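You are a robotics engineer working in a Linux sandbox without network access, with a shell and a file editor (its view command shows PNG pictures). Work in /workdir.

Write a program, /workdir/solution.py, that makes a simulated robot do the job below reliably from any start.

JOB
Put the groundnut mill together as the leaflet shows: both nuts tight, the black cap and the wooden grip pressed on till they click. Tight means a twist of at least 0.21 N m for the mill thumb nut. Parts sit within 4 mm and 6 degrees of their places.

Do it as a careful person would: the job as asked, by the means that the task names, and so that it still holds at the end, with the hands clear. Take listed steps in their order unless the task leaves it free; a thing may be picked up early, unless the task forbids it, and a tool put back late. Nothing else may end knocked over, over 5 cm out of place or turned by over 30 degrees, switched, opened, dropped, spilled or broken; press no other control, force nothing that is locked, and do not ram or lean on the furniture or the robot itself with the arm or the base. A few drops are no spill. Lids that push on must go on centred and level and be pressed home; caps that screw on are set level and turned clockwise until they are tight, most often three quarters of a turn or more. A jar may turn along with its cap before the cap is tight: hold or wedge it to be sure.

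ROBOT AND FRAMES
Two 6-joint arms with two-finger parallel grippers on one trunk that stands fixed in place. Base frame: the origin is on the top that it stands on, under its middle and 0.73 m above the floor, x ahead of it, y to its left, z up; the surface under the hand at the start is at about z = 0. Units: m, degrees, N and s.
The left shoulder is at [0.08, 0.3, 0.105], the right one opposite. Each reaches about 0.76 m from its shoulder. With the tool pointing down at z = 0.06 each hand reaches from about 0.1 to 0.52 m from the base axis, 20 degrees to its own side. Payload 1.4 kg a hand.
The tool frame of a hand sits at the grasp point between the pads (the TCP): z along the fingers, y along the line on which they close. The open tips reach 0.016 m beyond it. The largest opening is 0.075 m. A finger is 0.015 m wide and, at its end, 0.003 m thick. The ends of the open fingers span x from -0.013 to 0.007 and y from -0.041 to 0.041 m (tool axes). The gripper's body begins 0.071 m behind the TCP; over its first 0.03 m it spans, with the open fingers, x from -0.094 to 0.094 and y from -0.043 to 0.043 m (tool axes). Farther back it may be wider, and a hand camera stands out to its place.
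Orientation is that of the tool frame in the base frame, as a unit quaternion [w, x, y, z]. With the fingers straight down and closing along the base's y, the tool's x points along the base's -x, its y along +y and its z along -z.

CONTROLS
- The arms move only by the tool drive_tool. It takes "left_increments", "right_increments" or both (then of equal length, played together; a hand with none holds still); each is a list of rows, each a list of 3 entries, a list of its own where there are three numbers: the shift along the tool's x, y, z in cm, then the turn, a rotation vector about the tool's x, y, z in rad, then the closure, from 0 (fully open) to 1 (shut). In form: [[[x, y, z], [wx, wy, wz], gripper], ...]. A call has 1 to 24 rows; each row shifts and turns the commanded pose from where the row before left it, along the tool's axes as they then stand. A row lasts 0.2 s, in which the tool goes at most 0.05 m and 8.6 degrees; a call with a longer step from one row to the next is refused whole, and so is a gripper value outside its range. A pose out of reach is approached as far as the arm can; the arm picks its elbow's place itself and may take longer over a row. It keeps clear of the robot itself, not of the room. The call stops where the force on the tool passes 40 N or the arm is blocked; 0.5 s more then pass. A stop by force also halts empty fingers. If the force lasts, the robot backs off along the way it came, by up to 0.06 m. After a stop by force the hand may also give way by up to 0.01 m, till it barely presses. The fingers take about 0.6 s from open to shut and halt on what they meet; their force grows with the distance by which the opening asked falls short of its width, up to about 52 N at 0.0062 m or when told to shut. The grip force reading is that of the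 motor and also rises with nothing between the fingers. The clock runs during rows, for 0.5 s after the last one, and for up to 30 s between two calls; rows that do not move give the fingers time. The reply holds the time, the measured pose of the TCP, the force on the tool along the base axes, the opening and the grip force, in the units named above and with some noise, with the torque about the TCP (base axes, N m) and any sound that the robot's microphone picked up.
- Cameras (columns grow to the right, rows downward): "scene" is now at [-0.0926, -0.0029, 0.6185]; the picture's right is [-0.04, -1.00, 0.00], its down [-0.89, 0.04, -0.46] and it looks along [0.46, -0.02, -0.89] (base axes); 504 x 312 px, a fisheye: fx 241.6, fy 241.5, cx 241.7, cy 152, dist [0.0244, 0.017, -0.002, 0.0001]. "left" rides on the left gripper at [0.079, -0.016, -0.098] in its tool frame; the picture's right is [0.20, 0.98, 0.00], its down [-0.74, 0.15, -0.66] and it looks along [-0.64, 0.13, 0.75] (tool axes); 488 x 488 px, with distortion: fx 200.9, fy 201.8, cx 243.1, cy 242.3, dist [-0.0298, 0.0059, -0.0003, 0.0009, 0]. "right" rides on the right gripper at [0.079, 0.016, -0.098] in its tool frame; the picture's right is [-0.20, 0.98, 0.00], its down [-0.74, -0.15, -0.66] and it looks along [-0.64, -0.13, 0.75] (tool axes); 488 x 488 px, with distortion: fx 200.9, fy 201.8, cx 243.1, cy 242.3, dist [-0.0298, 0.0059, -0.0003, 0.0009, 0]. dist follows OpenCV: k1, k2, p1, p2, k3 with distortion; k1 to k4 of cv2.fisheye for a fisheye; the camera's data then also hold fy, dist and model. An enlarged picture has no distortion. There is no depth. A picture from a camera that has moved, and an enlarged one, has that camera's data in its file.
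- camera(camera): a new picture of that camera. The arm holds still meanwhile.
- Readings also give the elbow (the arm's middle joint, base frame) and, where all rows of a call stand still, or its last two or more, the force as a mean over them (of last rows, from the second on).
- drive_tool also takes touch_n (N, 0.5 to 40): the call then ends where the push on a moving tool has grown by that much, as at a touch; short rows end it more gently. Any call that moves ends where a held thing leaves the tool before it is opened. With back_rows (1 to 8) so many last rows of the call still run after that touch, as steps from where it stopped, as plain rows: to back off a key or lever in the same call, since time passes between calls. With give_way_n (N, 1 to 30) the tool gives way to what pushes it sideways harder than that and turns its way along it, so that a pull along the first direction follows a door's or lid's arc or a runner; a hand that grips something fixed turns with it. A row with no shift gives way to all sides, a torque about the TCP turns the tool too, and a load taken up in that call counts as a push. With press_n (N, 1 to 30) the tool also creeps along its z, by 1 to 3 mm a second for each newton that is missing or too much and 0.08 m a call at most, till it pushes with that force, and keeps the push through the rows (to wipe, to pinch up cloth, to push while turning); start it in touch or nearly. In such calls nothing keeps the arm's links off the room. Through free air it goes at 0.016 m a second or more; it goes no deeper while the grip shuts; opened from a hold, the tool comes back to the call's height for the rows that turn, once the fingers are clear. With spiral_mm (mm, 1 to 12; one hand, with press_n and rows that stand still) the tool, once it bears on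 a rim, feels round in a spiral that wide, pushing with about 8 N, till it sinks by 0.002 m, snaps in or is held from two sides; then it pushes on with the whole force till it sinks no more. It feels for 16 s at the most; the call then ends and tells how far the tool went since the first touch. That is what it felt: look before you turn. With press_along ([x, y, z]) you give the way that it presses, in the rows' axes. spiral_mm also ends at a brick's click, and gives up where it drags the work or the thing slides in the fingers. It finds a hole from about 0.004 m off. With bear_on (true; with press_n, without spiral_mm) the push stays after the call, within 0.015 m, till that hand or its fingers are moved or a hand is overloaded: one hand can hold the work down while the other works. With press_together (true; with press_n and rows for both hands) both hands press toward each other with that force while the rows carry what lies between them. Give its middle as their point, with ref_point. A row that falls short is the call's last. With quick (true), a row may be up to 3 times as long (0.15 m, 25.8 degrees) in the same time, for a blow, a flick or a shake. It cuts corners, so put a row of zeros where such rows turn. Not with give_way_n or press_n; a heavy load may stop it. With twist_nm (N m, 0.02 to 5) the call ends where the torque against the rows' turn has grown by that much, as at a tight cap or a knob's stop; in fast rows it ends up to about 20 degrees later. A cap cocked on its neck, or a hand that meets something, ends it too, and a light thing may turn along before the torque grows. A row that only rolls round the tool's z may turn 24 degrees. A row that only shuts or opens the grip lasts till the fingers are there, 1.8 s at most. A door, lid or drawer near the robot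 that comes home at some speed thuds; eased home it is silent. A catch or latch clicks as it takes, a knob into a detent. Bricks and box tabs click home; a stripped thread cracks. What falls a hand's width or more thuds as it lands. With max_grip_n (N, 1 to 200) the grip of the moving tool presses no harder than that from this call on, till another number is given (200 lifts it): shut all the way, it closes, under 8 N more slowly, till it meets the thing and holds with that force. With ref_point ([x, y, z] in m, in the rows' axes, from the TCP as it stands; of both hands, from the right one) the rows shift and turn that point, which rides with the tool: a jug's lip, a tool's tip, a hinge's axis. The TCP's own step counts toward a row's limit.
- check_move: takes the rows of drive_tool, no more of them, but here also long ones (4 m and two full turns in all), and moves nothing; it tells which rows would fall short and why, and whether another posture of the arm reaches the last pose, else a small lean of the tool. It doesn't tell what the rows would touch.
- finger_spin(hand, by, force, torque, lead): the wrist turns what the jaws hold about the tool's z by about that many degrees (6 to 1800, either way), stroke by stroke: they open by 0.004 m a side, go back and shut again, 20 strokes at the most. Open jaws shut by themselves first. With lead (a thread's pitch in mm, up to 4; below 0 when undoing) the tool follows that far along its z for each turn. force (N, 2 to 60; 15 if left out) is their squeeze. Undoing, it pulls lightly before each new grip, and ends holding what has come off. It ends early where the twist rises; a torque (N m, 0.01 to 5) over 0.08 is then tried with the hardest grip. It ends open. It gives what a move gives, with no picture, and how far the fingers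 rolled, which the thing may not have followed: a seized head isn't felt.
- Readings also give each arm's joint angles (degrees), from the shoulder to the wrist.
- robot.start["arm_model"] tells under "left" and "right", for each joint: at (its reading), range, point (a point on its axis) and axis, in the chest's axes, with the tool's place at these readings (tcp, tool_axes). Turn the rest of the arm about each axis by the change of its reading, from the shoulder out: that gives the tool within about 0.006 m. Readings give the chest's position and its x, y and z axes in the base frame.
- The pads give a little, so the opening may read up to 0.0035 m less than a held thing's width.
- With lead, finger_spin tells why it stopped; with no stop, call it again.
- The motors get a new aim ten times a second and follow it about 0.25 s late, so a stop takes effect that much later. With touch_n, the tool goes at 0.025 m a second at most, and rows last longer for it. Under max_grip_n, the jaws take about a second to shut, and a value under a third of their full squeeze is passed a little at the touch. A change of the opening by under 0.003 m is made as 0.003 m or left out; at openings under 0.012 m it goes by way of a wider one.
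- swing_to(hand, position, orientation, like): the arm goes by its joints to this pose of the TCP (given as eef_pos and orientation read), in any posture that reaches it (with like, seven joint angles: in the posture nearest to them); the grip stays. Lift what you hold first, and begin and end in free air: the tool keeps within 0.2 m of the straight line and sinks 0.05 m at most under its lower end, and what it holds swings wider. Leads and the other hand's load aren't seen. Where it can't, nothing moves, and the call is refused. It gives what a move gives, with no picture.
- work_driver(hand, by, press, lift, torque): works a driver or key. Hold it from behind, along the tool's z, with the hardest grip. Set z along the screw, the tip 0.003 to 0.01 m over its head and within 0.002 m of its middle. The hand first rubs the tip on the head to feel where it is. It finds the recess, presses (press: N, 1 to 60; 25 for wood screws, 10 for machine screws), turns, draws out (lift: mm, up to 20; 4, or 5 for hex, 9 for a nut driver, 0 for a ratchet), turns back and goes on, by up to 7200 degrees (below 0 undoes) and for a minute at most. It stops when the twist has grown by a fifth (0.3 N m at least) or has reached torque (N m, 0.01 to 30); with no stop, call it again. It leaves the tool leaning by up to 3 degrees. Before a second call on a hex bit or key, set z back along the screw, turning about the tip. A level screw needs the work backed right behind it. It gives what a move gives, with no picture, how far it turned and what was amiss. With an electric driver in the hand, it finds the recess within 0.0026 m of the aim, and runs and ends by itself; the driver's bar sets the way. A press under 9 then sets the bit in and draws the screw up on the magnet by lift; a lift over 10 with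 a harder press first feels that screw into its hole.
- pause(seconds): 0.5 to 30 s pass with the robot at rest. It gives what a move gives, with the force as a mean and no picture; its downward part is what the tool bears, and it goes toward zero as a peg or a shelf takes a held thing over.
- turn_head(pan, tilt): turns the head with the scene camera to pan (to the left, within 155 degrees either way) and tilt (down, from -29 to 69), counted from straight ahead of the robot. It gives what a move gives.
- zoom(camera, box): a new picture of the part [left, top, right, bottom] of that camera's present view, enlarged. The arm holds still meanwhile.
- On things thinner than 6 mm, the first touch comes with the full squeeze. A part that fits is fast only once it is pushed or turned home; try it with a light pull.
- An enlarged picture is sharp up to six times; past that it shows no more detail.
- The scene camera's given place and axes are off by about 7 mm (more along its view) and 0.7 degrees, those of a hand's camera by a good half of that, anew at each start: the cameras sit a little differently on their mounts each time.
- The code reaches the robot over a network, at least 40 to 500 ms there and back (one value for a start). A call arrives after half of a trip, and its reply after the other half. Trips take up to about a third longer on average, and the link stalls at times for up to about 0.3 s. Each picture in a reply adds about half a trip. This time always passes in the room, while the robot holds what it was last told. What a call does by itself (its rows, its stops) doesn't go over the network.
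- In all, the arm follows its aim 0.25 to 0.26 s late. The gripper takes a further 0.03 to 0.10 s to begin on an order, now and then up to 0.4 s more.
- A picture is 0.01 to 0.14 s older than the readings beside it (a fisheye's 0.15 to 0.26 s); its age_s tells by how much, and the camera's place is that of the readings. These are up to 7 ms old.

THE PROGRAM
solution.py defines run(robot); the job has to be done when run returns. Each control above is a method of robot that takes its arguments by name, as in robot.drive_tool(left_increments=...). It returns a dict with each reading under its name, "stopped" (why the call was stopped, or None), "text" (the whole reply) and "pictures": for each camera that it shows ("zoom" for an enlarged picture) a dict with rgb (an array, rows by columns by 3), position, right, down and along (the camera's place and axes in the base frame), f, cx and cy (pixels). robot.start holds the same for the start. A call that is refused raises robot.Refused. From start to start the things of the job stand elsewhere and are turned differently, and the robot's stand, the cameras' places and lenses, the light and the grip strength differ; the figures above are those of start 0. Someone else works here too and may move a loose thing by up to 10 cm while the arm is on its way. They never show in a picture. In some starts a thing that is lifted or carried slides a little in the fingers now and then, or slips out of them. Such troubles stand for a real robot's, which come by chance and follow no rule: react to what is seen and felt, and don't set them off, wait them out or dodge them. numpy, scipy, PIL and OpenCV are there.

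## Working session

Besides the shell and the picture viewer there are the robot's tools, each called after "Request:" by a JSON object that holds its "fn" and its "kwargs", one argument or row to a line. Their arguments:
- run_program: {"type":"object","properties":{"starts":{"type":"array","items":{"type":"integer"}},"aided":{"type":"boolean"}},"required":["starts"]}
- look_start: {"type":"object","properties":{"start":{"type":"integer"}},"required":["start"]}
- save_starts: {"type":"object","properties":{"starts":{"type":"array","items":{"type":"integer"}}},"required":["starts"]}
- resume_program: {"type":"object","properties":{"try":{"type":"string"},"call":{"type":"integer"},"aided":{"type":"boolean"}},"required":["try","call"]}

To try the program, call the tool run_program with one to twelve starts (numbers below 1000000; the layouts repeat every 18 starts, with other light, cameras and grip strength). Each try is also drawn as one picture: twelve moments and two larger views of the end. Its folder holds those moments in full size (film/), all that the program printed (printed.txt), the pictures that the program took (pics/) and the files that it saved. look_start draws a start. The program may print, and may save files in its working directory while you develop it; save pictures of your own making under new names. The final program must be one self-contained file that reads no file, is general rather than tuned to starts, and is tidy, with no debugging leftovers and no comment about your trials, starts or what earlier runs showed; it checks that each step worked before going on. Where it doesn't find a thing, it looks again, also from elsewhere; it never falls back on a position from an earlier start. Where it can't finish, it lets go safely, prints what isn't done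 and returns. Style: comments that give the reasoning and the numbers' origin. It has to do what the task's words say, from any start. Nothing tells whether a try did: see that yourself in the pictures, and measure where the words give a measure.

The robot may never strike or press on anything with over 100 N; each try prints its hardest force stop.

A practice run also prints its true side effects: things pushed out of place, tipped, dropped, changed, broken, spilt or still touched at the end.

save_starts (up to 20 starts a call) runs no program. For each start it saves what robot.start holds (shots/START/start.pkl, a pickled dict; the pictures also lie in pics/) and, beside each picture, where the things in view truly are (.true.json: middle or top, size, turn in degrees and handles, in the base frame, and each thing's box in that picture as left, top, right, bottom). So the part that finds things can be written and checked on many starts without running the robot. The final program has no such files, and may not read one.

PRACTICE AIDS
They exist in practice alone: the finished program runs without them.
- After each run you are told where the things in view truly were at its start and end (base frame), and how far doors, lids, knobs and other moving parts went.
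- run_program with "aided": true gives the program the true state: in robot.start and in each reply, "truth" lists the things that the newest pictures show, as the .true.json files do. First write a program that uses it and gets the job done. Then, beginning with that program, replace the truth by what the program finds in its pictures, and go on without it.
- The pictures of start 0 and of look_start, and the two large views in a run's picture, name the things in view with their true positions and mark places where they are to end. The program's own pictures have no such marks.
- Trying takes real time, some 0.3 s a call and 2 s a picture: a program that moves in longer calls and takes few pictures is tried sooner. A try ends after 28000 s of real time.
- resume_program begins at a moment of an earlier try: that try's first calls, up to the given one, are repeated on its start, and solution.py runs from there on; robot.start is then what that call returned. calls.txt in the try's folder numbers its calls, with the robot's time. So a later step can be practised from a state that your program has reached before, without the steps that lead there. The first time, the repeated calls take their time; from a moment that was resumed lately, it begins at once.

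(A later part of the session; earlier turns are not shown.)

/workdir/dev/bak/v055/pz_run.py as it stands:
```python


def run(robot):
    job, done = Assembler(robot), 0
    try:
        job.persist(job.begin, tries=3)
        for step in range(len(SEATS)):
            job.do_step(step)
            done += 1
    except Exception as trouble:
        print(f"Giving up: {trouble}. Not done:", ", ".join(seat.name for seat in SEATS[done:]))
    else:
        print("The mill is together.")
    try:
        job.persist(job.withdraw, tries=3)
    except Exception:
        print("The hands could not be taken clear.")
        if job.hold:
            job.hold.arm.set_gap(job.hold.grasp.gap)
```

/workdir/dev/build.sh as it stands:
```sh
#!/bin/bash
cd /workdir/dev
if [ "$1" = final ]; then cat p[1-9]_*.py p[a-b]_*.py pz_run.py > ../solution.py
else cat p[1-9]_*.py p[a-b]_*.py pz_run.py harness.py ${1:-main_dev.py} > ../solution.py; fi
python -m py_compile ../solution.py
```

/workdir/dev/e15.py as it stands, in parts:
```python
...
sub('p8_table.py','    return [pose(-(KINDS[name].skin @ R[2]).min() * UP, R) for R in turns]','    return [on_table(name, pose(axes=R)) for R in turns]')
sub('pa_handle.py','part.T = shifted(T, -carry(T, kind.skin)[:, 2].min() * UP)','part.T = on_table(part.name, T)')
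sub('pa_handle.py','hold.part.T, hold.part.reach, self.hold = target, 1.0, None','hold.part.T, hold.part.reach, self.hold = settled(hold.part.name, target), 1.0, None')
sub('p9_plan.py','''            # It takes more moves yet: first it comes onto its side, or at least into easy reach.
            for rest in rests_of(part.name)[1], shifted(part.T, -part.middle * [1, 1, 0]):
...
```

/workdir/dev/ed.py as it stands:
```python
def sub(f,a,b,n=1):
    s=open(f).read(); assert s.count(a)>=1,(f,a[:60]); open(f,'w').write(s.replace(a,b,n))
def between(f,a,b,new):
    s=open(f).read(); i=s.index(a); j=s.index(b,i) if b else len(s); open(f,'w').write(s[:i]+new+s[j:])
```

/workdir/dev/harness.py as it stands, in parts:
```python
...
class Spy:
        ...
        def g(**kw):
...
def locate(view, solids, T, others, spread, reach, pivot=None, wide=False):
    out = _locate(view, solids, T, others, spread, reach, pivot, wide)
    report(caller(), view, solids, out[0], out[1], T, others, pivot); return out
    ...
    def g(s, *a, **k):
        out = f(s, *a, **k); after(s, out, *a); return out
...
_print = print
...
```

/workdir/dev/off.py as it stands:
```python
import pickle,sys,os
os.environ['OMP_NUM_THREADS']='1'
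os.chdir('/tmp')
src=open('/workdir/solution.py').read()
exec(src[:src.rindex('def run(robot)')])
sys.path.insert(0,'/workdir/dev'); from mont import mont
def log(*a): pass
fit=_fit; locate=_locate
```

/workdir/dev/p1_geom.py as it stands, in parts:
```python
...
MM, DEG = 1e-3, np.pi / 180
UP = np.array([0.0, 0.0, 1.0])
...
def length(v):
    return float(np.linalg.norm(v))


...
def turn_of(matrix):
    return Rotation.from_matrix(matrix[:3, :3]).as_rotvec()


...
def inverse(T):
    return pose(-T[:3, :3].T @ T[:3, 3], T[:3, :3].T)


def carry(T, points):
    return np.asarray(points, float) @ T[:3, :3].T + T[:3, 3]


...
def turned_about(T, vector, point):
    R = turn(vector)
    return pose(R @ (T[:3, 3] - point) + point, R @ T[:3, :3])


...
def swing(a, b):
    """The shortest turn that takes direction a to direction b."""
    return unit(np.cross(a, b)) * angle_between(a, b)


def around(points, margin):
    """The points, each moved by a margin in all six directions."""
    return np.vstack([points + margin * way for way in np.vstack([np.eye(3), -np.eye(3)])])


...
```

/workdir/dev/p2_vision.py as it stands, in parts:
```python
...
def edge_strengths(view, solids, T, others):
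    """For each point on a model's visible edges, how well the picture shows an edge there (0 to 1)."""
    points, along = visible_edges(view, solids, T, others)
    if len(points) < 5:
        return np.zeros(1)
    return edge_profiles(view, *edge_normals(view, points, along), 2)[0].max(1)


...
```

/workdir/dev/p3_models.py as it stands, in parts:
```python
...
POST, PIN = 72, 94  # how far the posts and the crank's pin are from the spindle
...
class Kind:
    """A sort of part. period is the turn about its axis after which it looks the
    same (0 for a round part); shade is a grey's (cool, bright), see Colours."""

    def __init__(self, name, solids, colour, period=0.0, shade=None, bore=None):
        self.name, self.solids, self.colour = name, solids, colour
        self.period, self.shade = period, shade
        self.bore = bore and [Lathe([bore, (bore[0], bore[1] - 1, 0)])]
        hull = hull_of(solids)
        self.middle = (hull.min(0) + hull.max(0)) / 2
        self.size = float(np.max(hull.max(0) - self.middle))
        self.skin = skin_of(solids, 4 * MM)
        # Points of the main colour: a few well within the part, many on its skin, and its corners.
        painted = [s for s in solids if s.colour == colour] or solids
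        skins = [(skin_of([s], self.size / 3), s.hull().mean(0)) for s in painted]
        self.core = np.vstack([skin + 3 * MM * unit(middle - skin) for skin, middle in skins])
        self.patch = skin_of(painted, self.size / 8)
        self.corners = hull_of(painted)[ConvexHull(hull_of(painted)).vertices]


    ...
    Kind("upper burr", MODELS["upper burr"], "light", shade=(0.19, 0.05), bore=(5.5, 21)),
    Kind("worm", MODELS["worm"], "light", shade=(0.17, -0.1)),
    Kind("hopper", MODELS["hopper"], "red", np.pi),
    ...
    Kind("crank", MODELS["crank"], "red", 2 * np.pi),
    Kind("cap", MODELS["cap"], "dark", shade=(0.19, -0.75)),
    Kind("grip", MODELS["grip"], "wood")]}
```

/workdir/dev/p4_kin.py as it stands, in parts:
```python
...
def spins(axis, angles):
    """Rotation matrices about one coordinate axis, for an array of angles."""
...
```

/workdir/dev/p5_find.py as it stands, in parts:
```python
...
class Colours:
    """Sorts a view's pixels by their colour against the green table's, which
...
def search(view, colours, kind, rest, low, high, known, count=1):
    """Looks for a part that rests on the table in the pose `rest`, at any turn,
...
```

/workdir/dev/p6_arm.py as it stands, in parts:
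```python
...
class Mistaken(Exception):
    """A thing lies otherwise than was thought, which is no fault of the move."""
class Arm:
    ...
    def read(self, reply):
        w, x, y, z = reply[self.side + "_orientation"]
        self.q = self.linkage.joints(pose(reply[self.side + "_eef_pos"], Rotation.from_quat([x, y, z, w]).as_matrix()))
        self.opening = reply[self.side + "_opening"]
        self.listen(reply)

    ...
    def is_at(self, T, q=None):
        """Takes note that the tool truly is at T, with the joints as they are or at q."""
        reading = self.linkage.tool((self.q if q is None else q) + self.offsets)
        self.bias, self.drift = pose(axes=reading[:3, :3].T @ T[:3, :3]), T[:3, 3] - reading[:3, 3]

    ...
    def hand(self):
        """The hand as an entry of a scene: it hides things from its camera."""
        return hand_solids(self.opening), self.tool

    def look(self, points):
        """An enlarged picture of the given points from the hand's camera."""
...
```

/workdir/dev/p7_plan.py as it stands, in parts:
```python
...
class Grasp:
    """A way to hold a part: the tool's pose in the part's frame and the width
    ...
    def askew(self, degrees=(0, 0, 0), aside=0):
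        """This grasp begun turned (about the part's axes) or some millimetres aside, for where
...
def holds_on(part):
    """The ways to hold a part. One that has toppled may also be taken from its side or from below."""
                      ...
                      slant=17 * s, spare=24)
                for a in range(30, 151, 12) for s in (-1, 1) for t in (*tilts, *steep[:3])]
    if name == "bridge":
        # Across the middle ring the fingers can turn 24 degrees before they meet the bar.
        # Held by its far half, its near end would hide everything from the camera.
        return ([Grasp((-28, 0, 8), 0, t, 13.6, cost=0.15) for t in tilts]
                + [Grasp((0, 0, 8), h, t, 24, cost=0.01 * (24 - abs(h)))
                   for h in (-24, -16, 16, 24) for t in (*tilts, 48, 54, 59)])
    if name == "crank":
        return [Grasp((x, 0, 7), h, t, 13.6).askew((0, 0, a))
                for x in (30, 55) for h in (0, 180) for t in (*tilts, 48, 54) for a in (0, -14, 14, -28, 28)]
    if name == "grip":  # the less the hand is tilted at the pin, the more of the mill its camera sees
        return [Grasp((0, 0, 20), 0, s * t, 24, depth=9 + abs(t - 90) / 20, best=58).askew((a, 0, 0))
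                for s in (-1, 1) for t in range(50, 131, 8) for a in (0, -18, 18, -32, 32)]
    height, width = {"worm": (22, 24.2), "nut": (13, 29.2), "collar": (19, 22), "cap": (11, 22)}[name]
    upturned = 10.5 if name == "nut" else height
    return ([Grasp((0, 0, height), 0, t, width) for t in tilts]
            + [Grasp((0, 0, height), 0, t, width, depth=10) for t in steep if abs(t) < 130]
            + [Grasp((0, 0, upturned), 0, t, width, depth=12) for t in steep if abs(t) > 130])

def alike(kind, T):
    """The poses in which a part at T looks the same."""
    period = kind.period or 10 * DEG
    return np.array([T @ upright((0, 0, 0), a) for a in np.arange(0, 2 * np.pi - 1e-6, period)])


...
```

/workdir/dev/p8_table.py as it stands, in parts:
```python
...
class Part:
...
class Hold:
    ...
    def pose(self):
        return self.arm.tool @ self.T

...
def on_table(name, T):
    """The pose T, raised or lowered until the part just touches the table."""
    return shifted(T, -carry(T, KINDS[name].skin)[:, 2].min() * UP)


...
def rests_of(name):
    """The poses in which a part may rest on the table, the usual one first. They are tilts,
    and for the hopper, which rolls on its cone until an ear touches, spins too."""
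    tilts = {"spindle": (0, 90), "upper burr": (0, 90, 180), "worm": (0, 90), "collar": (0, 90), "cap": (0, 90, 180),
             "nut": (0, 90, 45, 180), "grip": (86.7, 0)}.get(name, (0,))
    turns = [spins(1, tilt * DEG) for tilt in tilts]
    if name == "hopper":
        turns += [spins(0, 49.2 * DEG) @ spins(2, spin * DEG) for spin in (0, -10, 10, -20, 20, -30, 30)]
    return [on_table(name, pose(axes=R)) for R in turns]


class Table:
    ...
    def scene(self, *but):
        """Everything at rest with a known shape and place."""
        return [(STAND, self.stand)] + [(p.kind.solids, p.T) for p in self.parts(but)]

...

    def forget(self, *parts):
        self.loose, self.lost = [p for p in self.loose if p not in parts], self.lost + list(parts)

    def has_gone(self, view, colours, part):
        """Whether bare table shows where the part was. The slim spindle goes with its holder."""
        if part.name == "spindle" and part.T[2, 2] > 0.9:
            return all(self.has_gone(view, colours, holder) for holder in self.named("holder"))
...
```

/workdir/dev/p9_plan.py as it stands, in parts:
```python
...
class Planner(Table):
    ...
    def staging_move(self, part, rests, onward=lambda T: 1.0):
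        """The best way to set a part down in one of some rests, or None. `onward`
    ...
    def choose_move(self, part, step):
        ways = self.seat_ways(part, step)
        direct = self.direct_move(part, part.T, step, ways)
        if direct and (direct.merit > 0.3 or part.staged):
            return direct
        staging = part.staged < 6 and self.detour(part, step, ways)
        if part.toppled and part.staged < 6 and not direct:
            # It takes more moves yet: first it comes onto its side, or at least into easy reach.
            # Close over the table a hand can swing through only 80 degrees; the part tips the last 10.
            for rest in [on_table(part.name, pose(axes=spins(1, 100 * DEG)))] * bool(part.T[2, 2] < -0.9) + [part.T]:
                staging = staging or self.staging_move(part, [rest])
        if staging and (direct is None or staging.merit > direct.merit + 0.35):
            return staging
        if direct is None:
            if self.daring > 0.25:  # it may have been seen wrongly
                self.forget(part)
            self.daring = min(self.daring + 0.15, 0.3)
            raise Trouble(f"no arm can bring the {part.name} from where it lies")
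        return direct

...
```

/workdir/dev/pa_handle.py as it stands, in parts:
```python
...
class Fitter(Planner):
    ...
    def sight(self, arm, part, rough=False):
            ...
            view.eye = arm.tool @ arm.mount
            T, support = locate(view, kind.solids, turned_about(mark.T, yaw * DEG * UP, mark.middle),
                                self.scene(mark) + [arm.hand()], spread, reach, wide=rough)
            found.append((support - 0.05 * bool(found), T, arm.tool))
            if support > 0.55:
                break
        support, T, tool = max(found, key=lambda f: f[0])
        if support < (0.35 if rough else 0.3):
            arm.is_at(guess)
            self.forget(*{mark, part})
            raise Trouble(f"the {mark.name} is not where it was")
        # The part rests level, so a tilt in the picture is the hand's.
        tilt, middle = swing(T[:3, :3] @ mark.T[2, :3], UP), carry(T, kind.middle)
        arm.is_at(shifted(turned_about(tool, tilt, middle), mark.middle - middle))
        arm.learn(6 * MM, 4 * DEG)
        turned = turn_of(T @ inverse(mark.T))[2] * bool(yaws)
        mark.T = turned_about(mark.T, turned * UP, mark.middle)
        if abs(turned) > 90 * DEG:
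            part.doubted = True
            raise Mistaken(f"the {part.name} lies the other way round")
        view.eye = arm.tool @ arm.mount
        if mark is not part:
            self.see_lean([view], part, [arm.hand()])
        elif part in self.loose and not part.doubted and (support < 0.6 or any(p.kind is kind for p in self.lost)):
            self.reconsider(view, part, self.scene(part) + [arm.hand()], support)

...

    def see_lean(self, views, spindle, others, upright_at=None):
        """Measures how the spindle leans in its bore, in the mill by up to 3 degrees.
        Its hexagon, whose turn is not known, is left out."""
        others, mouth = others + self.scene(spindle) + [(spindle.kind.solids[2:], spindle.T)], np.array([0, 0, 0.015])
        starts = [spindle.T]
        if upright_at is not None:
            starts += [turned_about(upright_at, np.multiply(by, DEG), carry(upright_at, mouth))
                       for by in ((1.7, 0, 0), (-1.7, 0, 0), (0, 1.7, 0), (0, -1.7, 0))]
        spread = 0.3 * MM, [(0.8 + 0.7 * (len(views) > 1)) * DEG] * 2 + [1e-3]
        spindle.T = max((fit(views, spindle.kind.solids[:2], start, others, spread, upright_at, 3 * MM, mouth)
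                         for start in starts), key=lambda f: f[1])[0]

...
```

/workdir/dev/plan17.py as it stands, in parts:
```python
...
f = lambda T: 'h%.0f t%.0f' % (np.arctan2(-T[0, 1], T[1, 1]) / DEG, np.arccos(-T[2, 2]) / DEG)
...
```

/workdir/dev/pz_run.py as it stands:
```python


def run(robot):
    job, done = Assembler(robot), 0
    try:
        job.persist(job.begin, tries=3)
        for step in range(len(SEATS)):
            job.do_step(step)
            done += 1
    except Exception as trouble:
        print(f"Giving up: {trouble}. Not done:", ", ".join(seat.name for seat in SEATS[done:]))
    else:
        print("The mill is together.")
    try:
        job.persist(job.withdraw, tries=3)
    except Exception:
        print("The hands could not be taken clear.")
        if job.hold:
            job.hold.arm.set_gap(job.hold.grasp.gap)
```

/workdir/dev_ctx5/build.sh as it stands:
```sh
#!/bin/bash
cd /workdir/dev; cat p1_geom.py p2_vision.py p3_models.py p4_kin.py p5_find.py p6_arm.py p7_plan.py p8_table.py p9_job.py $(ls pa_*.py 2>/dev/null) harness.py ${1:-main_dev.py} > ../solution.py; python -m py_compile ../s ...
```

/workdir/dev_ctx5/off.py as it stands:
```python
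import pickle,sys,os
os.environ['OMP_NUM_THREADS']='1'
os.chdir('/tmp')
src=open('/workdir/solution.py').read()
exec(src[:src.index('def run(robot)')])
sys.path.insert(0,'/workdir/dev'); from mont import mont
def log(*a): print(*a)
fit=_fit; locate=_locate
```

```bash
cd /workdir/dev; cat > /tmp/e.py <<'E'
from ed import *
sub('p3_models.py','''    same (0 for a round part); shade is a grey's (cool, bright), see Colours."""

    def __init__(self, name, solids, colour, period=0.0, shade=None, bore=None):
        self.name, self.solids, self.colour = name, solids, colour
        self.period, self.shade = period, shade
''','''    same (0 for a round part); shade is a grey's (cool, bright), see Colours. A part
    with a `waist` looks nearly the same when turned end for end about that height."""

    def __init__(self, name, solids, colour, period=0.0, shade=None, bore=None, waist=None):
        self.name, self.solids, self.colour = name, solids, colour
        self.period, self.shade = period, shade
        self.reversal = None if waist is None else pose((0, 0, 2 * waist * MM), np.diag([1, -1, -1]))
''')
sub('p3_models.py','''shade=(0.17, -0.1)),''','''shade=(0.17, -0.1), waist=17),''')
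sub('p3_models.py','''shade=(0.19, -0.75)),''','''shade=(0.19, -0.75), waist=8),''')
sub('p8_table.py','''"worm": (0, 90), "collar"''','''"worm": (0, 90, 180), "collar"''')
sub('p8_table.py','''    if name == "hopper":
        turns +=''','''    if name == "crank":
        turns += [spins(0, side * 90 * DEG) for side in (-1, 1)]
    if name == "hopper":
        turns +=''')
sub('p8_table.py','''    def forget(self, *parts):
        self.loose, self.lost = [p for p in self.loose if p not in parts], self.lost + list(parts)
''','''    def forget(self, *parts):
        self.loose, self.lost = [p for p in self.loose if p not in parts], self.lost + list(parts)

    def was_lost(self, part):
        return part in self.loose and any(other.kind is part.kind for other in self.lost)
''')
sub('p7_plan.py','''    if name == "crank":
        return [Grasp((x''','''    if name == "crank" and part.toppled:  # by its pin, so that tilting the hand rights it
        return [Grasp((PIN, 0, 31), h, s * t, 8, depth=11, best=50) for h in (-90, 90) for s in (-1, 1) for t in range(42, 99, 8)]
    if name == "crank":
        return [Grasp((x''')
sub('pa_handle.py','''            arm.is_at(guess)
            self.forget(*{mark, part})
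''','''            arm.is_at(guess)
            if rough and mark is part and self.was_lost(part):
                self.reconsider(arm, part)
            self.forget(*{mark, part})
''')
between('pa_handle.py','''        elif part in self.loose and not part.doubted and (support''','''    def see_lean(''','''        if kind.reversal is not None and self.was_lost(part):
            self.tell_ends(view, part, self.scene(part) + [arm.hand()])
        if mark is part and part in self.loose and not part.doubted and (support < 0.6 or self.was_lost(part)):
            self.reconsider(arm, part)

    def tell_ends(self, view, part, others):
        """The outline fits either way round; only the edges on an end face tell. Counted
        for and against, they favour the true way by 15 points or more, the false one by 7 at most."""
        reverse = part.T @ part.kind.reversal
        own, other = (edge_strengths(view, part.kind.solids, T, others) - 0.5 for T in (part.T, reverse))
        if other.sum() > max(own.sum() + 9, 0):
            part.T = on_table(part.name, reverse)
            raise Mistaken(f"the {part.name} is the other way round")

    def reconsider(self, arm, part):
        """Tries the other ways in which a part might lie. After a fall it may have been made out by one end alone."""
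        kind, span, part.doubted = part.kind, max(1.5 * part.kind.size * self.was_lost(part), 0.015), True
        view = arm.look(around(carry(part.T, kind.corners), span))
        colours, others = Colours(view), self.scene(part) + [arm.hand()]
        starts = [T for rest in rests_of(part.name)[part.name == "spindle":]
                  for _, T in search(view, colours, kind, rest, part.middle - span, part.middle + span, others)[:1]]
        spread = np.array([4, 4, 0.7]) * MM, np.array([0.5, 0.5, 5]) * DEG
        fits = [locate(view, kind.solids, T, others, spread, 6 * MM) for T in [part.T] + starts]
        T, support = max(fits, key=lambda f: f[1])
        turned = min(length(turn_of(alias @ inverse(part.T))) for alias in alike(kind, T))
        if support > max(fits[0][1] + 0.08, 0.44) and (turned > 8 * DEG or length(carry(T, kind.middle) - part.middle) > 0.015):
            part.T = on_table(part.name, T)
            raise Mistaken(f"the {part.name} lies otherwise than it seemed")

''')
E
PYTHONPATH=. python /tmp/e.py; ./build.sh; cat plan_hop.py; sed -n 1,77p plan17.py
```

```text
exec(open('/workdir/dev/plan17.py').read().split("def job(n)")[0])
class Got(Exception): pass
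def near(s,arm,part,tool,way,gap):
    legs=[]
    other=s.other(arm)
    if at_foot(other,part): other.q=tucking(other)[-1]
    go(s,arm,shifted(part.T@tool,1.3*way),gap)
    raise Got(arm.side[0]+f(part.T@tool).replace(' ',''))
Fitter.come_near=near
def job(n):
    J0=make(n); rng=np.random.default_rng(n); res=[]
    for k in range(8):
        J=copy.copy(J0); J.loose=[copy.copy(p) for p in J0.loose]; J.fitted=[]; J.arms=[copy.copy(a) for a in J0.arms]; J.mishaps=[]
        for seat in SEATS[:5]:
            p=J.named(seat.name)[0]; J.loose.remove(p); p.T=J.stand@seat.place; J.fitted.append(p)
        part=J.named('hopper')[0]; things=cKDTree(np.vstack([carry(J.stand,STAND_SKIN),J.clutter]+[carry(p.T,p.kind.skin) for p in J.loose if p is not part]))
        rest=rests_of('hopper')[1+rng.integers(7)]
        for _ in range(500):
            T=upright([*(part.middle[:2]+rng.normal(0,0.035,2)),0],yaw_of(part.T)+np.pi*rng.integers(2)+rng.normal(0,0.5))@shifted(rest,-carry(rest,part.kind.middle)*[1,1,0])
            P=carry(T,part.kind.skin)
            if things.query(P)[0].min()>0.003 and P[:,0].min()>0.12 and P[:,1].max()<J.left_edge+0.02: break
        if n==0 and k==0: T=upright([0.223,0.313,0],np.pi)@shifted(rest,-carry(rest,part.kind.middle)*[1,1,0])
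        part.T=T
        try: s='NO' if not J.stand_up(part) else '?'
        except Got as e: s=str(e)
        except Trouble as e: s='!!'+str(e)
        try: J.choose_move(part,5); g='+'
        except Trouble: g='-'
        res.append(s+g)
    _print(n,np.round(J0.named('hopper')[0].middle[:2]*100),' '.join(res),flush=True)
mp.Pool(2).map(job,[int(a) for a in sys.argv[1:]] or ALL,1)
# offline: survey + plan every layout with teleporting arms
exec(open('/workdir/dev/off.py').read())
import json, glob, time, multiprocessing as mp
cv2.setNumThreads(1)
ALL=[0,1,2,3,4,6,7,8,9,10,11,12,13,14,15,16,17]
class Fake:
    def __init__(s,n): s.start=pickle.load(open(f'/workdir/shots/{n}/start.pkl','rb'))
def make(n):
    L=pickle.load(open(glob.glob(f'/workdir/runs/00[89]_start{n}/log.pkl')[0],'rb'))
    J=Assembler(Fake(n))
    J.head=View(L['wide']); J.head_view=lambda p=None: View(stitched(L['tiles']),J.head.eye)
    for a in J.arms: a.q=PARK.copy()
    J.survey()
    if os.environ.get('SEED'):
        rng=np.random.default_rng([n,int(os.environ['SEED'])])
        tr=json.load(open(f'/workdir/shots/{n}/pics/000_scene.true.json'))['things']
        ds=[np.array(t['centre'][:2])-p.middle[:2] for t in tr for p in J.loose if NAMES.get(p.name)==t['name'] and p.name!='nut']
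        by=pose(np.r_[np.median(ds,0)+rng.normal(0,0.003,2),0])
        J.stand,J.head.eye,J.clutter=by@J.stand,by@J.head.eye,carry(by,J.clutter); J.left_edge+=by[1,3]; J.fixtures=cKDTree(J.clutter)
        for p in J.loose: p.T=by@p.T
        for a in J.arms: a.offsets=rng.normal(0,[.3,.3,.3,2,2,3])*DEG; a.drift=rng.normal(0,0.003,3)
    return J
f = lambda T: 'h%.0f t%.0f' % (np.arctan2(-T[0, 1], T[1, 1]) / DEG, np.arccos(-T[2, 2]) / DEG)
def go(J,arm,goal,gap):
    if is_tucked(arm): arm.q=PARK.copy()
    goal=arm.joints(goal) if np.ndim(goal)==2 else goal
    nodes=J.space(arm).route(arm,goal,gap,J.load_points(arm)); arm.q=goal; return len(nodes)
def do(J,part,m,out):
    t=time.time(); arm=m.arm; other=J.arms[arm is J.arms[0]]; legs=[]
    try:
        if not is_parked(other): legs.append(go(J,other,PARK,WIDEST))
        if at_foot(other,part): other.q=tucking(other)[-1]; legs.append(' TUCK')
        part.T=m.source; way=approach(part.name,m.grasp,part.T)
        legs.append(go(J,arm,shifted(part.T@m.grasp.start,1.3*way),m.grasp.gap))
        J.hold=Hold(arm,part,m.grasp,inverse(m.grasp.tool)); arm.q=arm.joints(shifted(part.T@m.grasp.start,0.058*UP))
        if m.seat:
            legs.append(go(J,arm,J.hold.tool_for(m.at(m.seat.top+15*MM,m.twist)),m.grasp.width))
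        else:
            legs.append(go(J,arm,J.hold.tool_for(shifted(m.target,0.035*UP)),m.grasp.width))
    except Trouble as e: legs.append('!! '+str(e))
    if m.seat:
        part.T=m.at(m.seat.height); J.loose.remove(part); J.fitted.append(part); arm.q=arm.joints(m.at(m.seat.top+12*MM,m.twist)@m.grasp.tool)
    else:
        part.T=settled(part.name,m.target); part.reach=1.0; part.staged+=1; arm.q=arm.joints(shifted(m.target@m.grasp.tool,approach(part.name,m.grasp,m.target)))
    J.hold=None
    if m.merit<0.35 or not m.seat or part.name in('grip','crank') or any(isinstance(l,str) for l in legs): out.append(f"{part.name[:7]}:{arm.side[0]}{'' if m.seat else '>'}{' '+f(m.target@m.grasp.tool) if m.seat and part.name in('grip',) else ''}{' skew%.0f'%(length(turn_of(inverse(m.grasp.start)@m.grasp.tool))/DEG) if np.abs(m.grasp.start-m.grasp.tool).max()>1e-6 else ''} {m.merit:.2f}"+''.join(l for l in legs if isinstance(l,str))+(' (%.0fs)'%(time.time()-t) if time.time()-t>5 else ''))
def job(n):
    out=[]; t0=time.process_time()
    try:
        J=make(n); out.append('missing %s'%[k for k in KINDS if k!='plate' and J.missing(k)>0])
        for step in range(13):
            J.daring=0.0; tries=0
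            if step==2 and J.missing('grip'): J.loose.append(Part('grip',pickle.load(open('/workdir/runs/029_start0/state_12.pkl','rb'))['loose'][-1][1])); print(J.loose[-1].middle)
            for part,m in iter(J.early_move,None): out.append('EARLY'); do(J,part,m,out)
            while len(J.fitted)==step:
                part=J.named(SEATS[step].name)[0]
                try: m=J.choose_move(part,step)
                except Trouble:
                    out.append('DARING'); tries+=1
                    if tries>2: raise
                    continue
                do(J,part,m,out)
            if step==CAP:
                while abs(J.astray)>2.5*DEG:
                    a,tools=J.best_fork(32,8); out+=['fork %s %.0f'%(a.side[0],J.astray/DEG)]*bool(abs(J.astray)>0.15)
                    hub=J.fitted[CRANK].T[:3,3]; J.fitted[CRANK].T=turned_about(J.fitted[CRANK].T,swing(*((T[:3,3]-hub)*[1,1,0] for T in tools[[0,-1]])),hub)
            if step==9: J.fitted[1].T=upright(J.fitted[1].T[:3,3],np.random.default_rng(n).uniform(0,1.05))
            if SEATS[step].name=='nut':
                a,tools=J.widest_swivel(J.fitted[step]); out+=[f'swivel {a.side[0]} {len(tools)*7}']*(len(tools)<10)
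        J.fitted[CRANK].T=J.stand@DROOPING; a,c=J.best_clamp()
        J.fitted[CRANK].T=turned_about(J.fitted[CRANK].T,0.1*UP,J.stand[:3,3]); b,tools=J.best_fork(57,28.4)
        o=J.arms[a is J.arms[0]]
        go(J,o,PARK,WIDEST); go(J,a,J.stand @ DROOPING @ c @ pose((0, 0, -0.06)),WIDEST)
    except Exception as e: out.append('FAIL '+str(e))
    _print(n,'cpu %.0f'%(time.process_time()-t0),' | '.join(out),flush=True)
if __name__=='__main__':
    mp.Pool(2).map(job,[int(a) for a in sys.argv[1:]] or ALL,1)
```

```bash
cd /workdir/dev; cat > /tmp/e.py <<'E'
from ed import *
between('p7_plan.py','''    if name == "crank" and part.toppled:''','''    if name == "grip":  # the less''','''    if name == "crank":  # on its side it is taken by its pin, so that tilting the hand rights it
        return ([Grasp((x, 0, 7), h, t, 13.6).askew((0, 0, a))
                 for x in (30, 55) for h in (0, 180) for t in (*tilts, 48, 54) for a in (0, -14, 14, -28, 28)]
                + [Grasp((PIN, 0, 31), h, s * t, 8, depth=11, best=90).askew((0, a, 0))
                   for h in (-90, 90) for s in (-1, 1) for t in range(62, 135, 9) for a in (0, -25, 25) if part.toppled])
''')
sub('p9_plan.py','''            # Close over the table a hand can swing through only 80 degrees; the part tips the last 10.
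            for rest in [on_table(part.name, pose(axes=spins(1, 100 * DEG)))] * bool(part.T[2, 2] < -0.9) + [part.T]:
                staging = staging or self.staging_move(part, [rest])
''','''            # Close over the table a hand can swing through only 80 degrees; the part tips the last 10.
            # The crank tips onto its foot by itself from 56 degrees on.
            rests = [pose(axes=spins(1, 100 * DEG))] * bool(part.T[2, 2] < -0.9)
            rests += [turned_about(part.T, 0.65 * swing(part.T[:3, 2], UP), part.middle)] * (part.name == "crank")
            for rest in rests + [part.T]:
                staging = staging or self.staging_move(part, [on_table(part.name, rest)])
''')
E
PYTHONPATH=. python /tmp/e.py; ./build.sh; cat plan_top.py
```

```text
exec(open('/workdir/dev/plan17.py').read().split("def job(n)")[0])
CASES=[('spindle',1),('worm',1),('hopper',1),('nut',1),('nut',2),('nut',3),('collar',1),('cap',1),('cap',2),('upper burr',2)]
def job(n):
    J0=make(n); rng=np.random.default_rng(n); res=[]
    for name,r in CASES:
        J=copy.copy(J0); J.loose=[copy.copy(p) for p in J0.loose]; J.fitted=[]; J.arms=[copy.copy(a) for a in J0.arms]
        step=[s.name for s in SEATS].index(name)
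        for seat in SEATS[:step]:
            p=J.named(seat.name)[0]; J.loose.remove(p); p.T=J.stand@seat.place; J.fitted.append(p)
        part=J.named(name)[0]; things=cKDTree(np.vstack([carry(J.stand,STAND_SKIN),J.clutter]+[carry(p.T,p.kind.skin) for p in J.loose if p is not part]))
        for _ in range(500):
            T=upright([*(part.middle[:2]+rng.normal(0,0.05,2)),0],rng.uniform(0,6.3))@shifted(rests_of(name)[r],-carry(rests_of(name)[r],part.kind.middle)*[1,1,0])
            P=carry(T,part.kind.skin)
            if things.query(P)[0].min()>0.012 and P[:,0].min()>0.13 and P[:,1].max()<J.left_edge and P[:,1].min()>-0.3: break
        part.T=T; out=[]; t0=time.process_time(); k=0
        try:
            while len(J.fitted)==step and k<5:
                m=J.choose_move(part,step); do(J,part,m,out); k+=1
            s='%d'%k+('!' if any('!!' in o for o in out) else '')
        except Trouble as e: s='FAIL%d@%s'%(k,np.round(part.middle[:2]*100).astype(int))
        res.append('%s%d:%s(%.0fs)'%(name[:4],r,s,time.process_time()-t0))
    _print(n,' '.join(res),flush=True)
mp.Pool(2).map(job,[int(a) for a in sys.argv[1:]] or ALL,1)
```

```bash
cd /workdir/dev; sed -e "s/^CASES=.*/CASES=[('crank',1),('crank',2),('crank',1),('crank',2)]/" -e "s/res.append('%s%d:%s(%.0fs)'%(name\[:4\],r,s,time.process_time()-t0))/res.append('%s(%.0fs) %s |'%(s,time.process_time()-t0,out[:-1]))/" -e "s/rng.normal(0,0.05,2)/rng.normal(0,0.025,2)/; s/things.query(P)\[0\].min()>0.012/things.query(P)[0].min()>0.004/" plan_top.py > plan_crank.py; time python plan_crank.py
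```

```text
1 FAIL0@[47  0](3s) [] | 2(51s) ['crank:l> skew25 0.77 (5s)'] | 3(93s) ['crank:r> skew25 0.75', 'crank:r> 0.65'] | FAIL0@[48  5](3s) [] |
0 2(50s) ['crank:l> 0.35'] | FAIL0@[48  7](3s) [] | 3(94s) ['crank:l> skew25 0.82', 'crank:l> 1.20'] | 3(100s) ['crank:l> skew25 0.21 (7s)', 'crank:l> skew25 0.84'] |
3 FAIL0@[52  3](3s) [] | FAIL0@[57  6](3s) [] | FAIL0@[52  4](3s) [] | FAIL0@[54  5](3s) [] |
2 3(77s) ['crank:r> 1.13', 'crank:r> 0.64'] | FAIL0@[51  5](2s) [] | 2(42s) ['crank:l> skew25 0.76'] | FAIL0@[51  4](3s) [] |
Still running in the background as job /tmp/bash_jobs.1000/5e1238bc1a0f (pid 19852).
```

```bash
kill -- -$(cat /tmp/bash_jobs.1000/5e1238bc1a0f/pid); cd /workdir/dev; cat > /tmp/e.py <<'E'
from ed import *
between('p7_plan.py','''    if name == "crank":  # on its side''','''    if name == "grip":  # the less''','''    if name == "crank":
        grasps = [Grasp((x, 0, 7), h, t, 13.6).askew((0, 0, a))
                  for x in (30, 55) for h in (0, 180) for t in (*tilts, 48, 54) for a in (0, -14, 14, -28, 28)]
        if part.toppled:  # held by its pin, tilting the hand rights it; by its bar it can at least be moved
            side = np.sign(part.T[2, 1])
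            grasps += [Grasp((PIN, 0, 31), 90 * s * side, -s * t, 8, depth=11, best=90) for s in (-1, 1) for t in range(62, 135, 9)]
            grasps += [Grasp((x, 0, 5.6), h, t, 10, depth=11, slant=(h - 90) * side).askew((0, a, 0))
                       for x in (30, 55) for h in (0, 180) for t in (0, 20, 34, 43, 52) for a in (0, -14, 14, -28, 28)]
        return grasps
''')
E
PYTHONPATH=. python /tmp/e.py; ./build.sh; cat > /tmp/t.py <<'E'
exec(open('/workdir/dev/off.py').read())
for r in (1,2):
    p=Part('crank',rests_of('crank')[r]); g=holds_on(p)[200:]
    _print([round((p.T@x.tool)[2,2],2) for x in g[:18]+g[18::25]])
E
python /tmp/t.py; sed -i "s/^CASES=.*/CASES=[('crank',1),('crank',2)]/" plan_crank.py; timeout 560 python plan_crank.py 1 3 2 7 9 12
```

```text
[np.float64(-0.88), np.float64(-0.95), np.float64(-0.98), np.float64(-1.0), np.float64(-0.99), np.float64(-0.96), np.float64(-0.9), np.float64(-0.82), np.float64(-0.72), np.float64(-0.88), np.float64(-0.95), np.float64(-0.98), np.float64(-1.0), np.float64(-0.99), np.float64(-0.96), np.float64(-0.9), np.float64(-0.82), np.float64(-0.72), np.float64(-1.0), np.float64(-1.0), np.float64(-1.0), np.float64(-1.0)]
[np.float64(-0.88), np.float64(-0.95), np.float64(-0.98), np.float64(-1.0), np.float64(-0.99), np.float64(-0.96), np.float64(-0.9), np.float64(-0.82), np.float64(-0.72), np.float64(-0.88), np.float64(-0.95), np.float64(-0.98), np.float64(-1.0), np.float64(-0.99), np.float64(-0.96), np.float64(-0.9), np.float64(-0.82), np.float64(-0.72), np.float64(-1.0), np.float64(-1.0), np.float64(-1.0), np.float64(-1.0)]
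3 FAIL0@[52  3](3s) [] | 3(80s) ['crank:l> 1.01 (6s)', 'crank:l> 0.63'] |
2 3(79s) ['crank:r> 1.13', 'crank:r> 0.64'] | FAIL0@[51  5](3s) [] |
7 3(89s) ['crank:l> 1.24 (7s)', 'crank:l> 0.63'] | 3(97s) ['crank:l> 1.32 (9s)', 'crank:r> 1.12'] |
1 3(103s) ['crank:l> 1.28 (5s)', 'crank:l> 0.93'] | 5(283s) ['crank:l> skew28 0.88 (6s)', 'crank:r> 1.35', 'crank:r> 1.35', 'crank:r> 1.35'] |
```

```bash
cd /workdir; ls; ls dev dev/bak; wc -l dev/p*.py solution.py dev/bak/final_052.py; cat dev/build.sh; ps aux | grep python | head
```

```text
__pycache__
dev
dev_ctx5
pics
runs
shots
solution.py
start0
dev:
bak
build.sh
chain.py
dbg.py
e1.py
e10.py
e11.py
e12.py
e13.py
e14.py
e15.py
e2.py
e3.py
e4.py
e5.py
e6.py
e7.py
e8.py
e9.py
ed.py
err.pkl
exp2.py
exp3.py
expA.py
expB.py
expC.py
explib.py
harness.py
kin0.py
layouts.pkl
layouts_old.pkl
lg
log005.pkl
log006.pkl
main_dev.py
main_drop.py
main_probe.py
main_x.py
models0.py
mont.py
off.py
p1_geom.py
p2_vision.py
p3_models.py
p4_kin.py
p5_find.py
p6_arm.py
p7_plan.py
p8_table.py
p9_plan.py
pa_handle.py
pb_job.py
pf.py
pfit.py
pic
plan17.py
plan_crank.py
plan_hop.py
plan_top.py
probe1.pkl
pz_run.py
s1.py
s10.py
s11.py
s12.py
s2.py
s3.py
s4.py
s5.py
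s6.py
s7.py
s8.py
s9.py
slips
stats.py
t1.py
t10.py
t100.py
t101.py
t11.py
t117.py
t118.py
t119.py
t12.py
t120.py
t13.py
t2.py
t20.py
t21.py
t22.py
t23.py
t24.py
t25.py
t3.py
t30.py
t31.py
t32.py
t33.py
t34.py
t35.py
t36.py
t4.py
t40.py
t41.py
t42.py
t43.py
t44.py
t5.py
t50.py
t51.py
t52.py
t53.py
t54.py
t55.py
t56.py
t57.py
t58.py
t59.py
t6.py
t60.py
t61.py
t62.py
t63.py
t7.py
t70.py
t71.py
t72.py
t73.py
t74.py
t75.py
t76.py
t77.py
t78.py
t79.py
t8.py
t80.py
t81.py
t82.py
t83.py
t84.py
t85.py
t86.py
t87.py
t88.py
t89.py
t9.py
t90.py
t91.py
t92.py
t93.py
t94.py
t95.py
t96.py
t97.py
vw.py

dev/bak:
final_052.py
v033
v036
v038
v041
v045
v046
v051
v055
   276 dev/p1_geom.py
   184 dev/p2_vision.py
    96 dev/p3_models.py
    85 dev/p4_kin.py
   136 dev/p5_find.py
   222 dev/p6_arm.py
   260 dev/p7_plan.py
   482 dev/p8_table.py
   228 dev/p9_plan.py
   387 dev/pa_handle.py
   405 dev/pb_job.py
     8 dev/pf.py
    45 dev/pfit.py
    77 dev/plan17.py
    23 dev/plan_crank.py
    31 dev/plan_hop.py
    23 dev/plan_top.py
    19 dev/pz_run.py
  2918 solution.py
  2687 dev/bak/final_052.py
  8592 total
#!/bin/bash
cd /workdir/dev
if [ "$1" = final ]; then cat p[1-9]_*.py p[a-b]_*.py pz_run.py > ../solution.py
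else cat p[1-9]_*.py p[a-b]_*.py pz_run.py harness.py ${1:-main_dev.py} > ../solution.py; fi
python -m py_compile ../solution.py
agent    19921  0.0  0.0   4320  2652 ?        S    03:27   0:00 grep python
```

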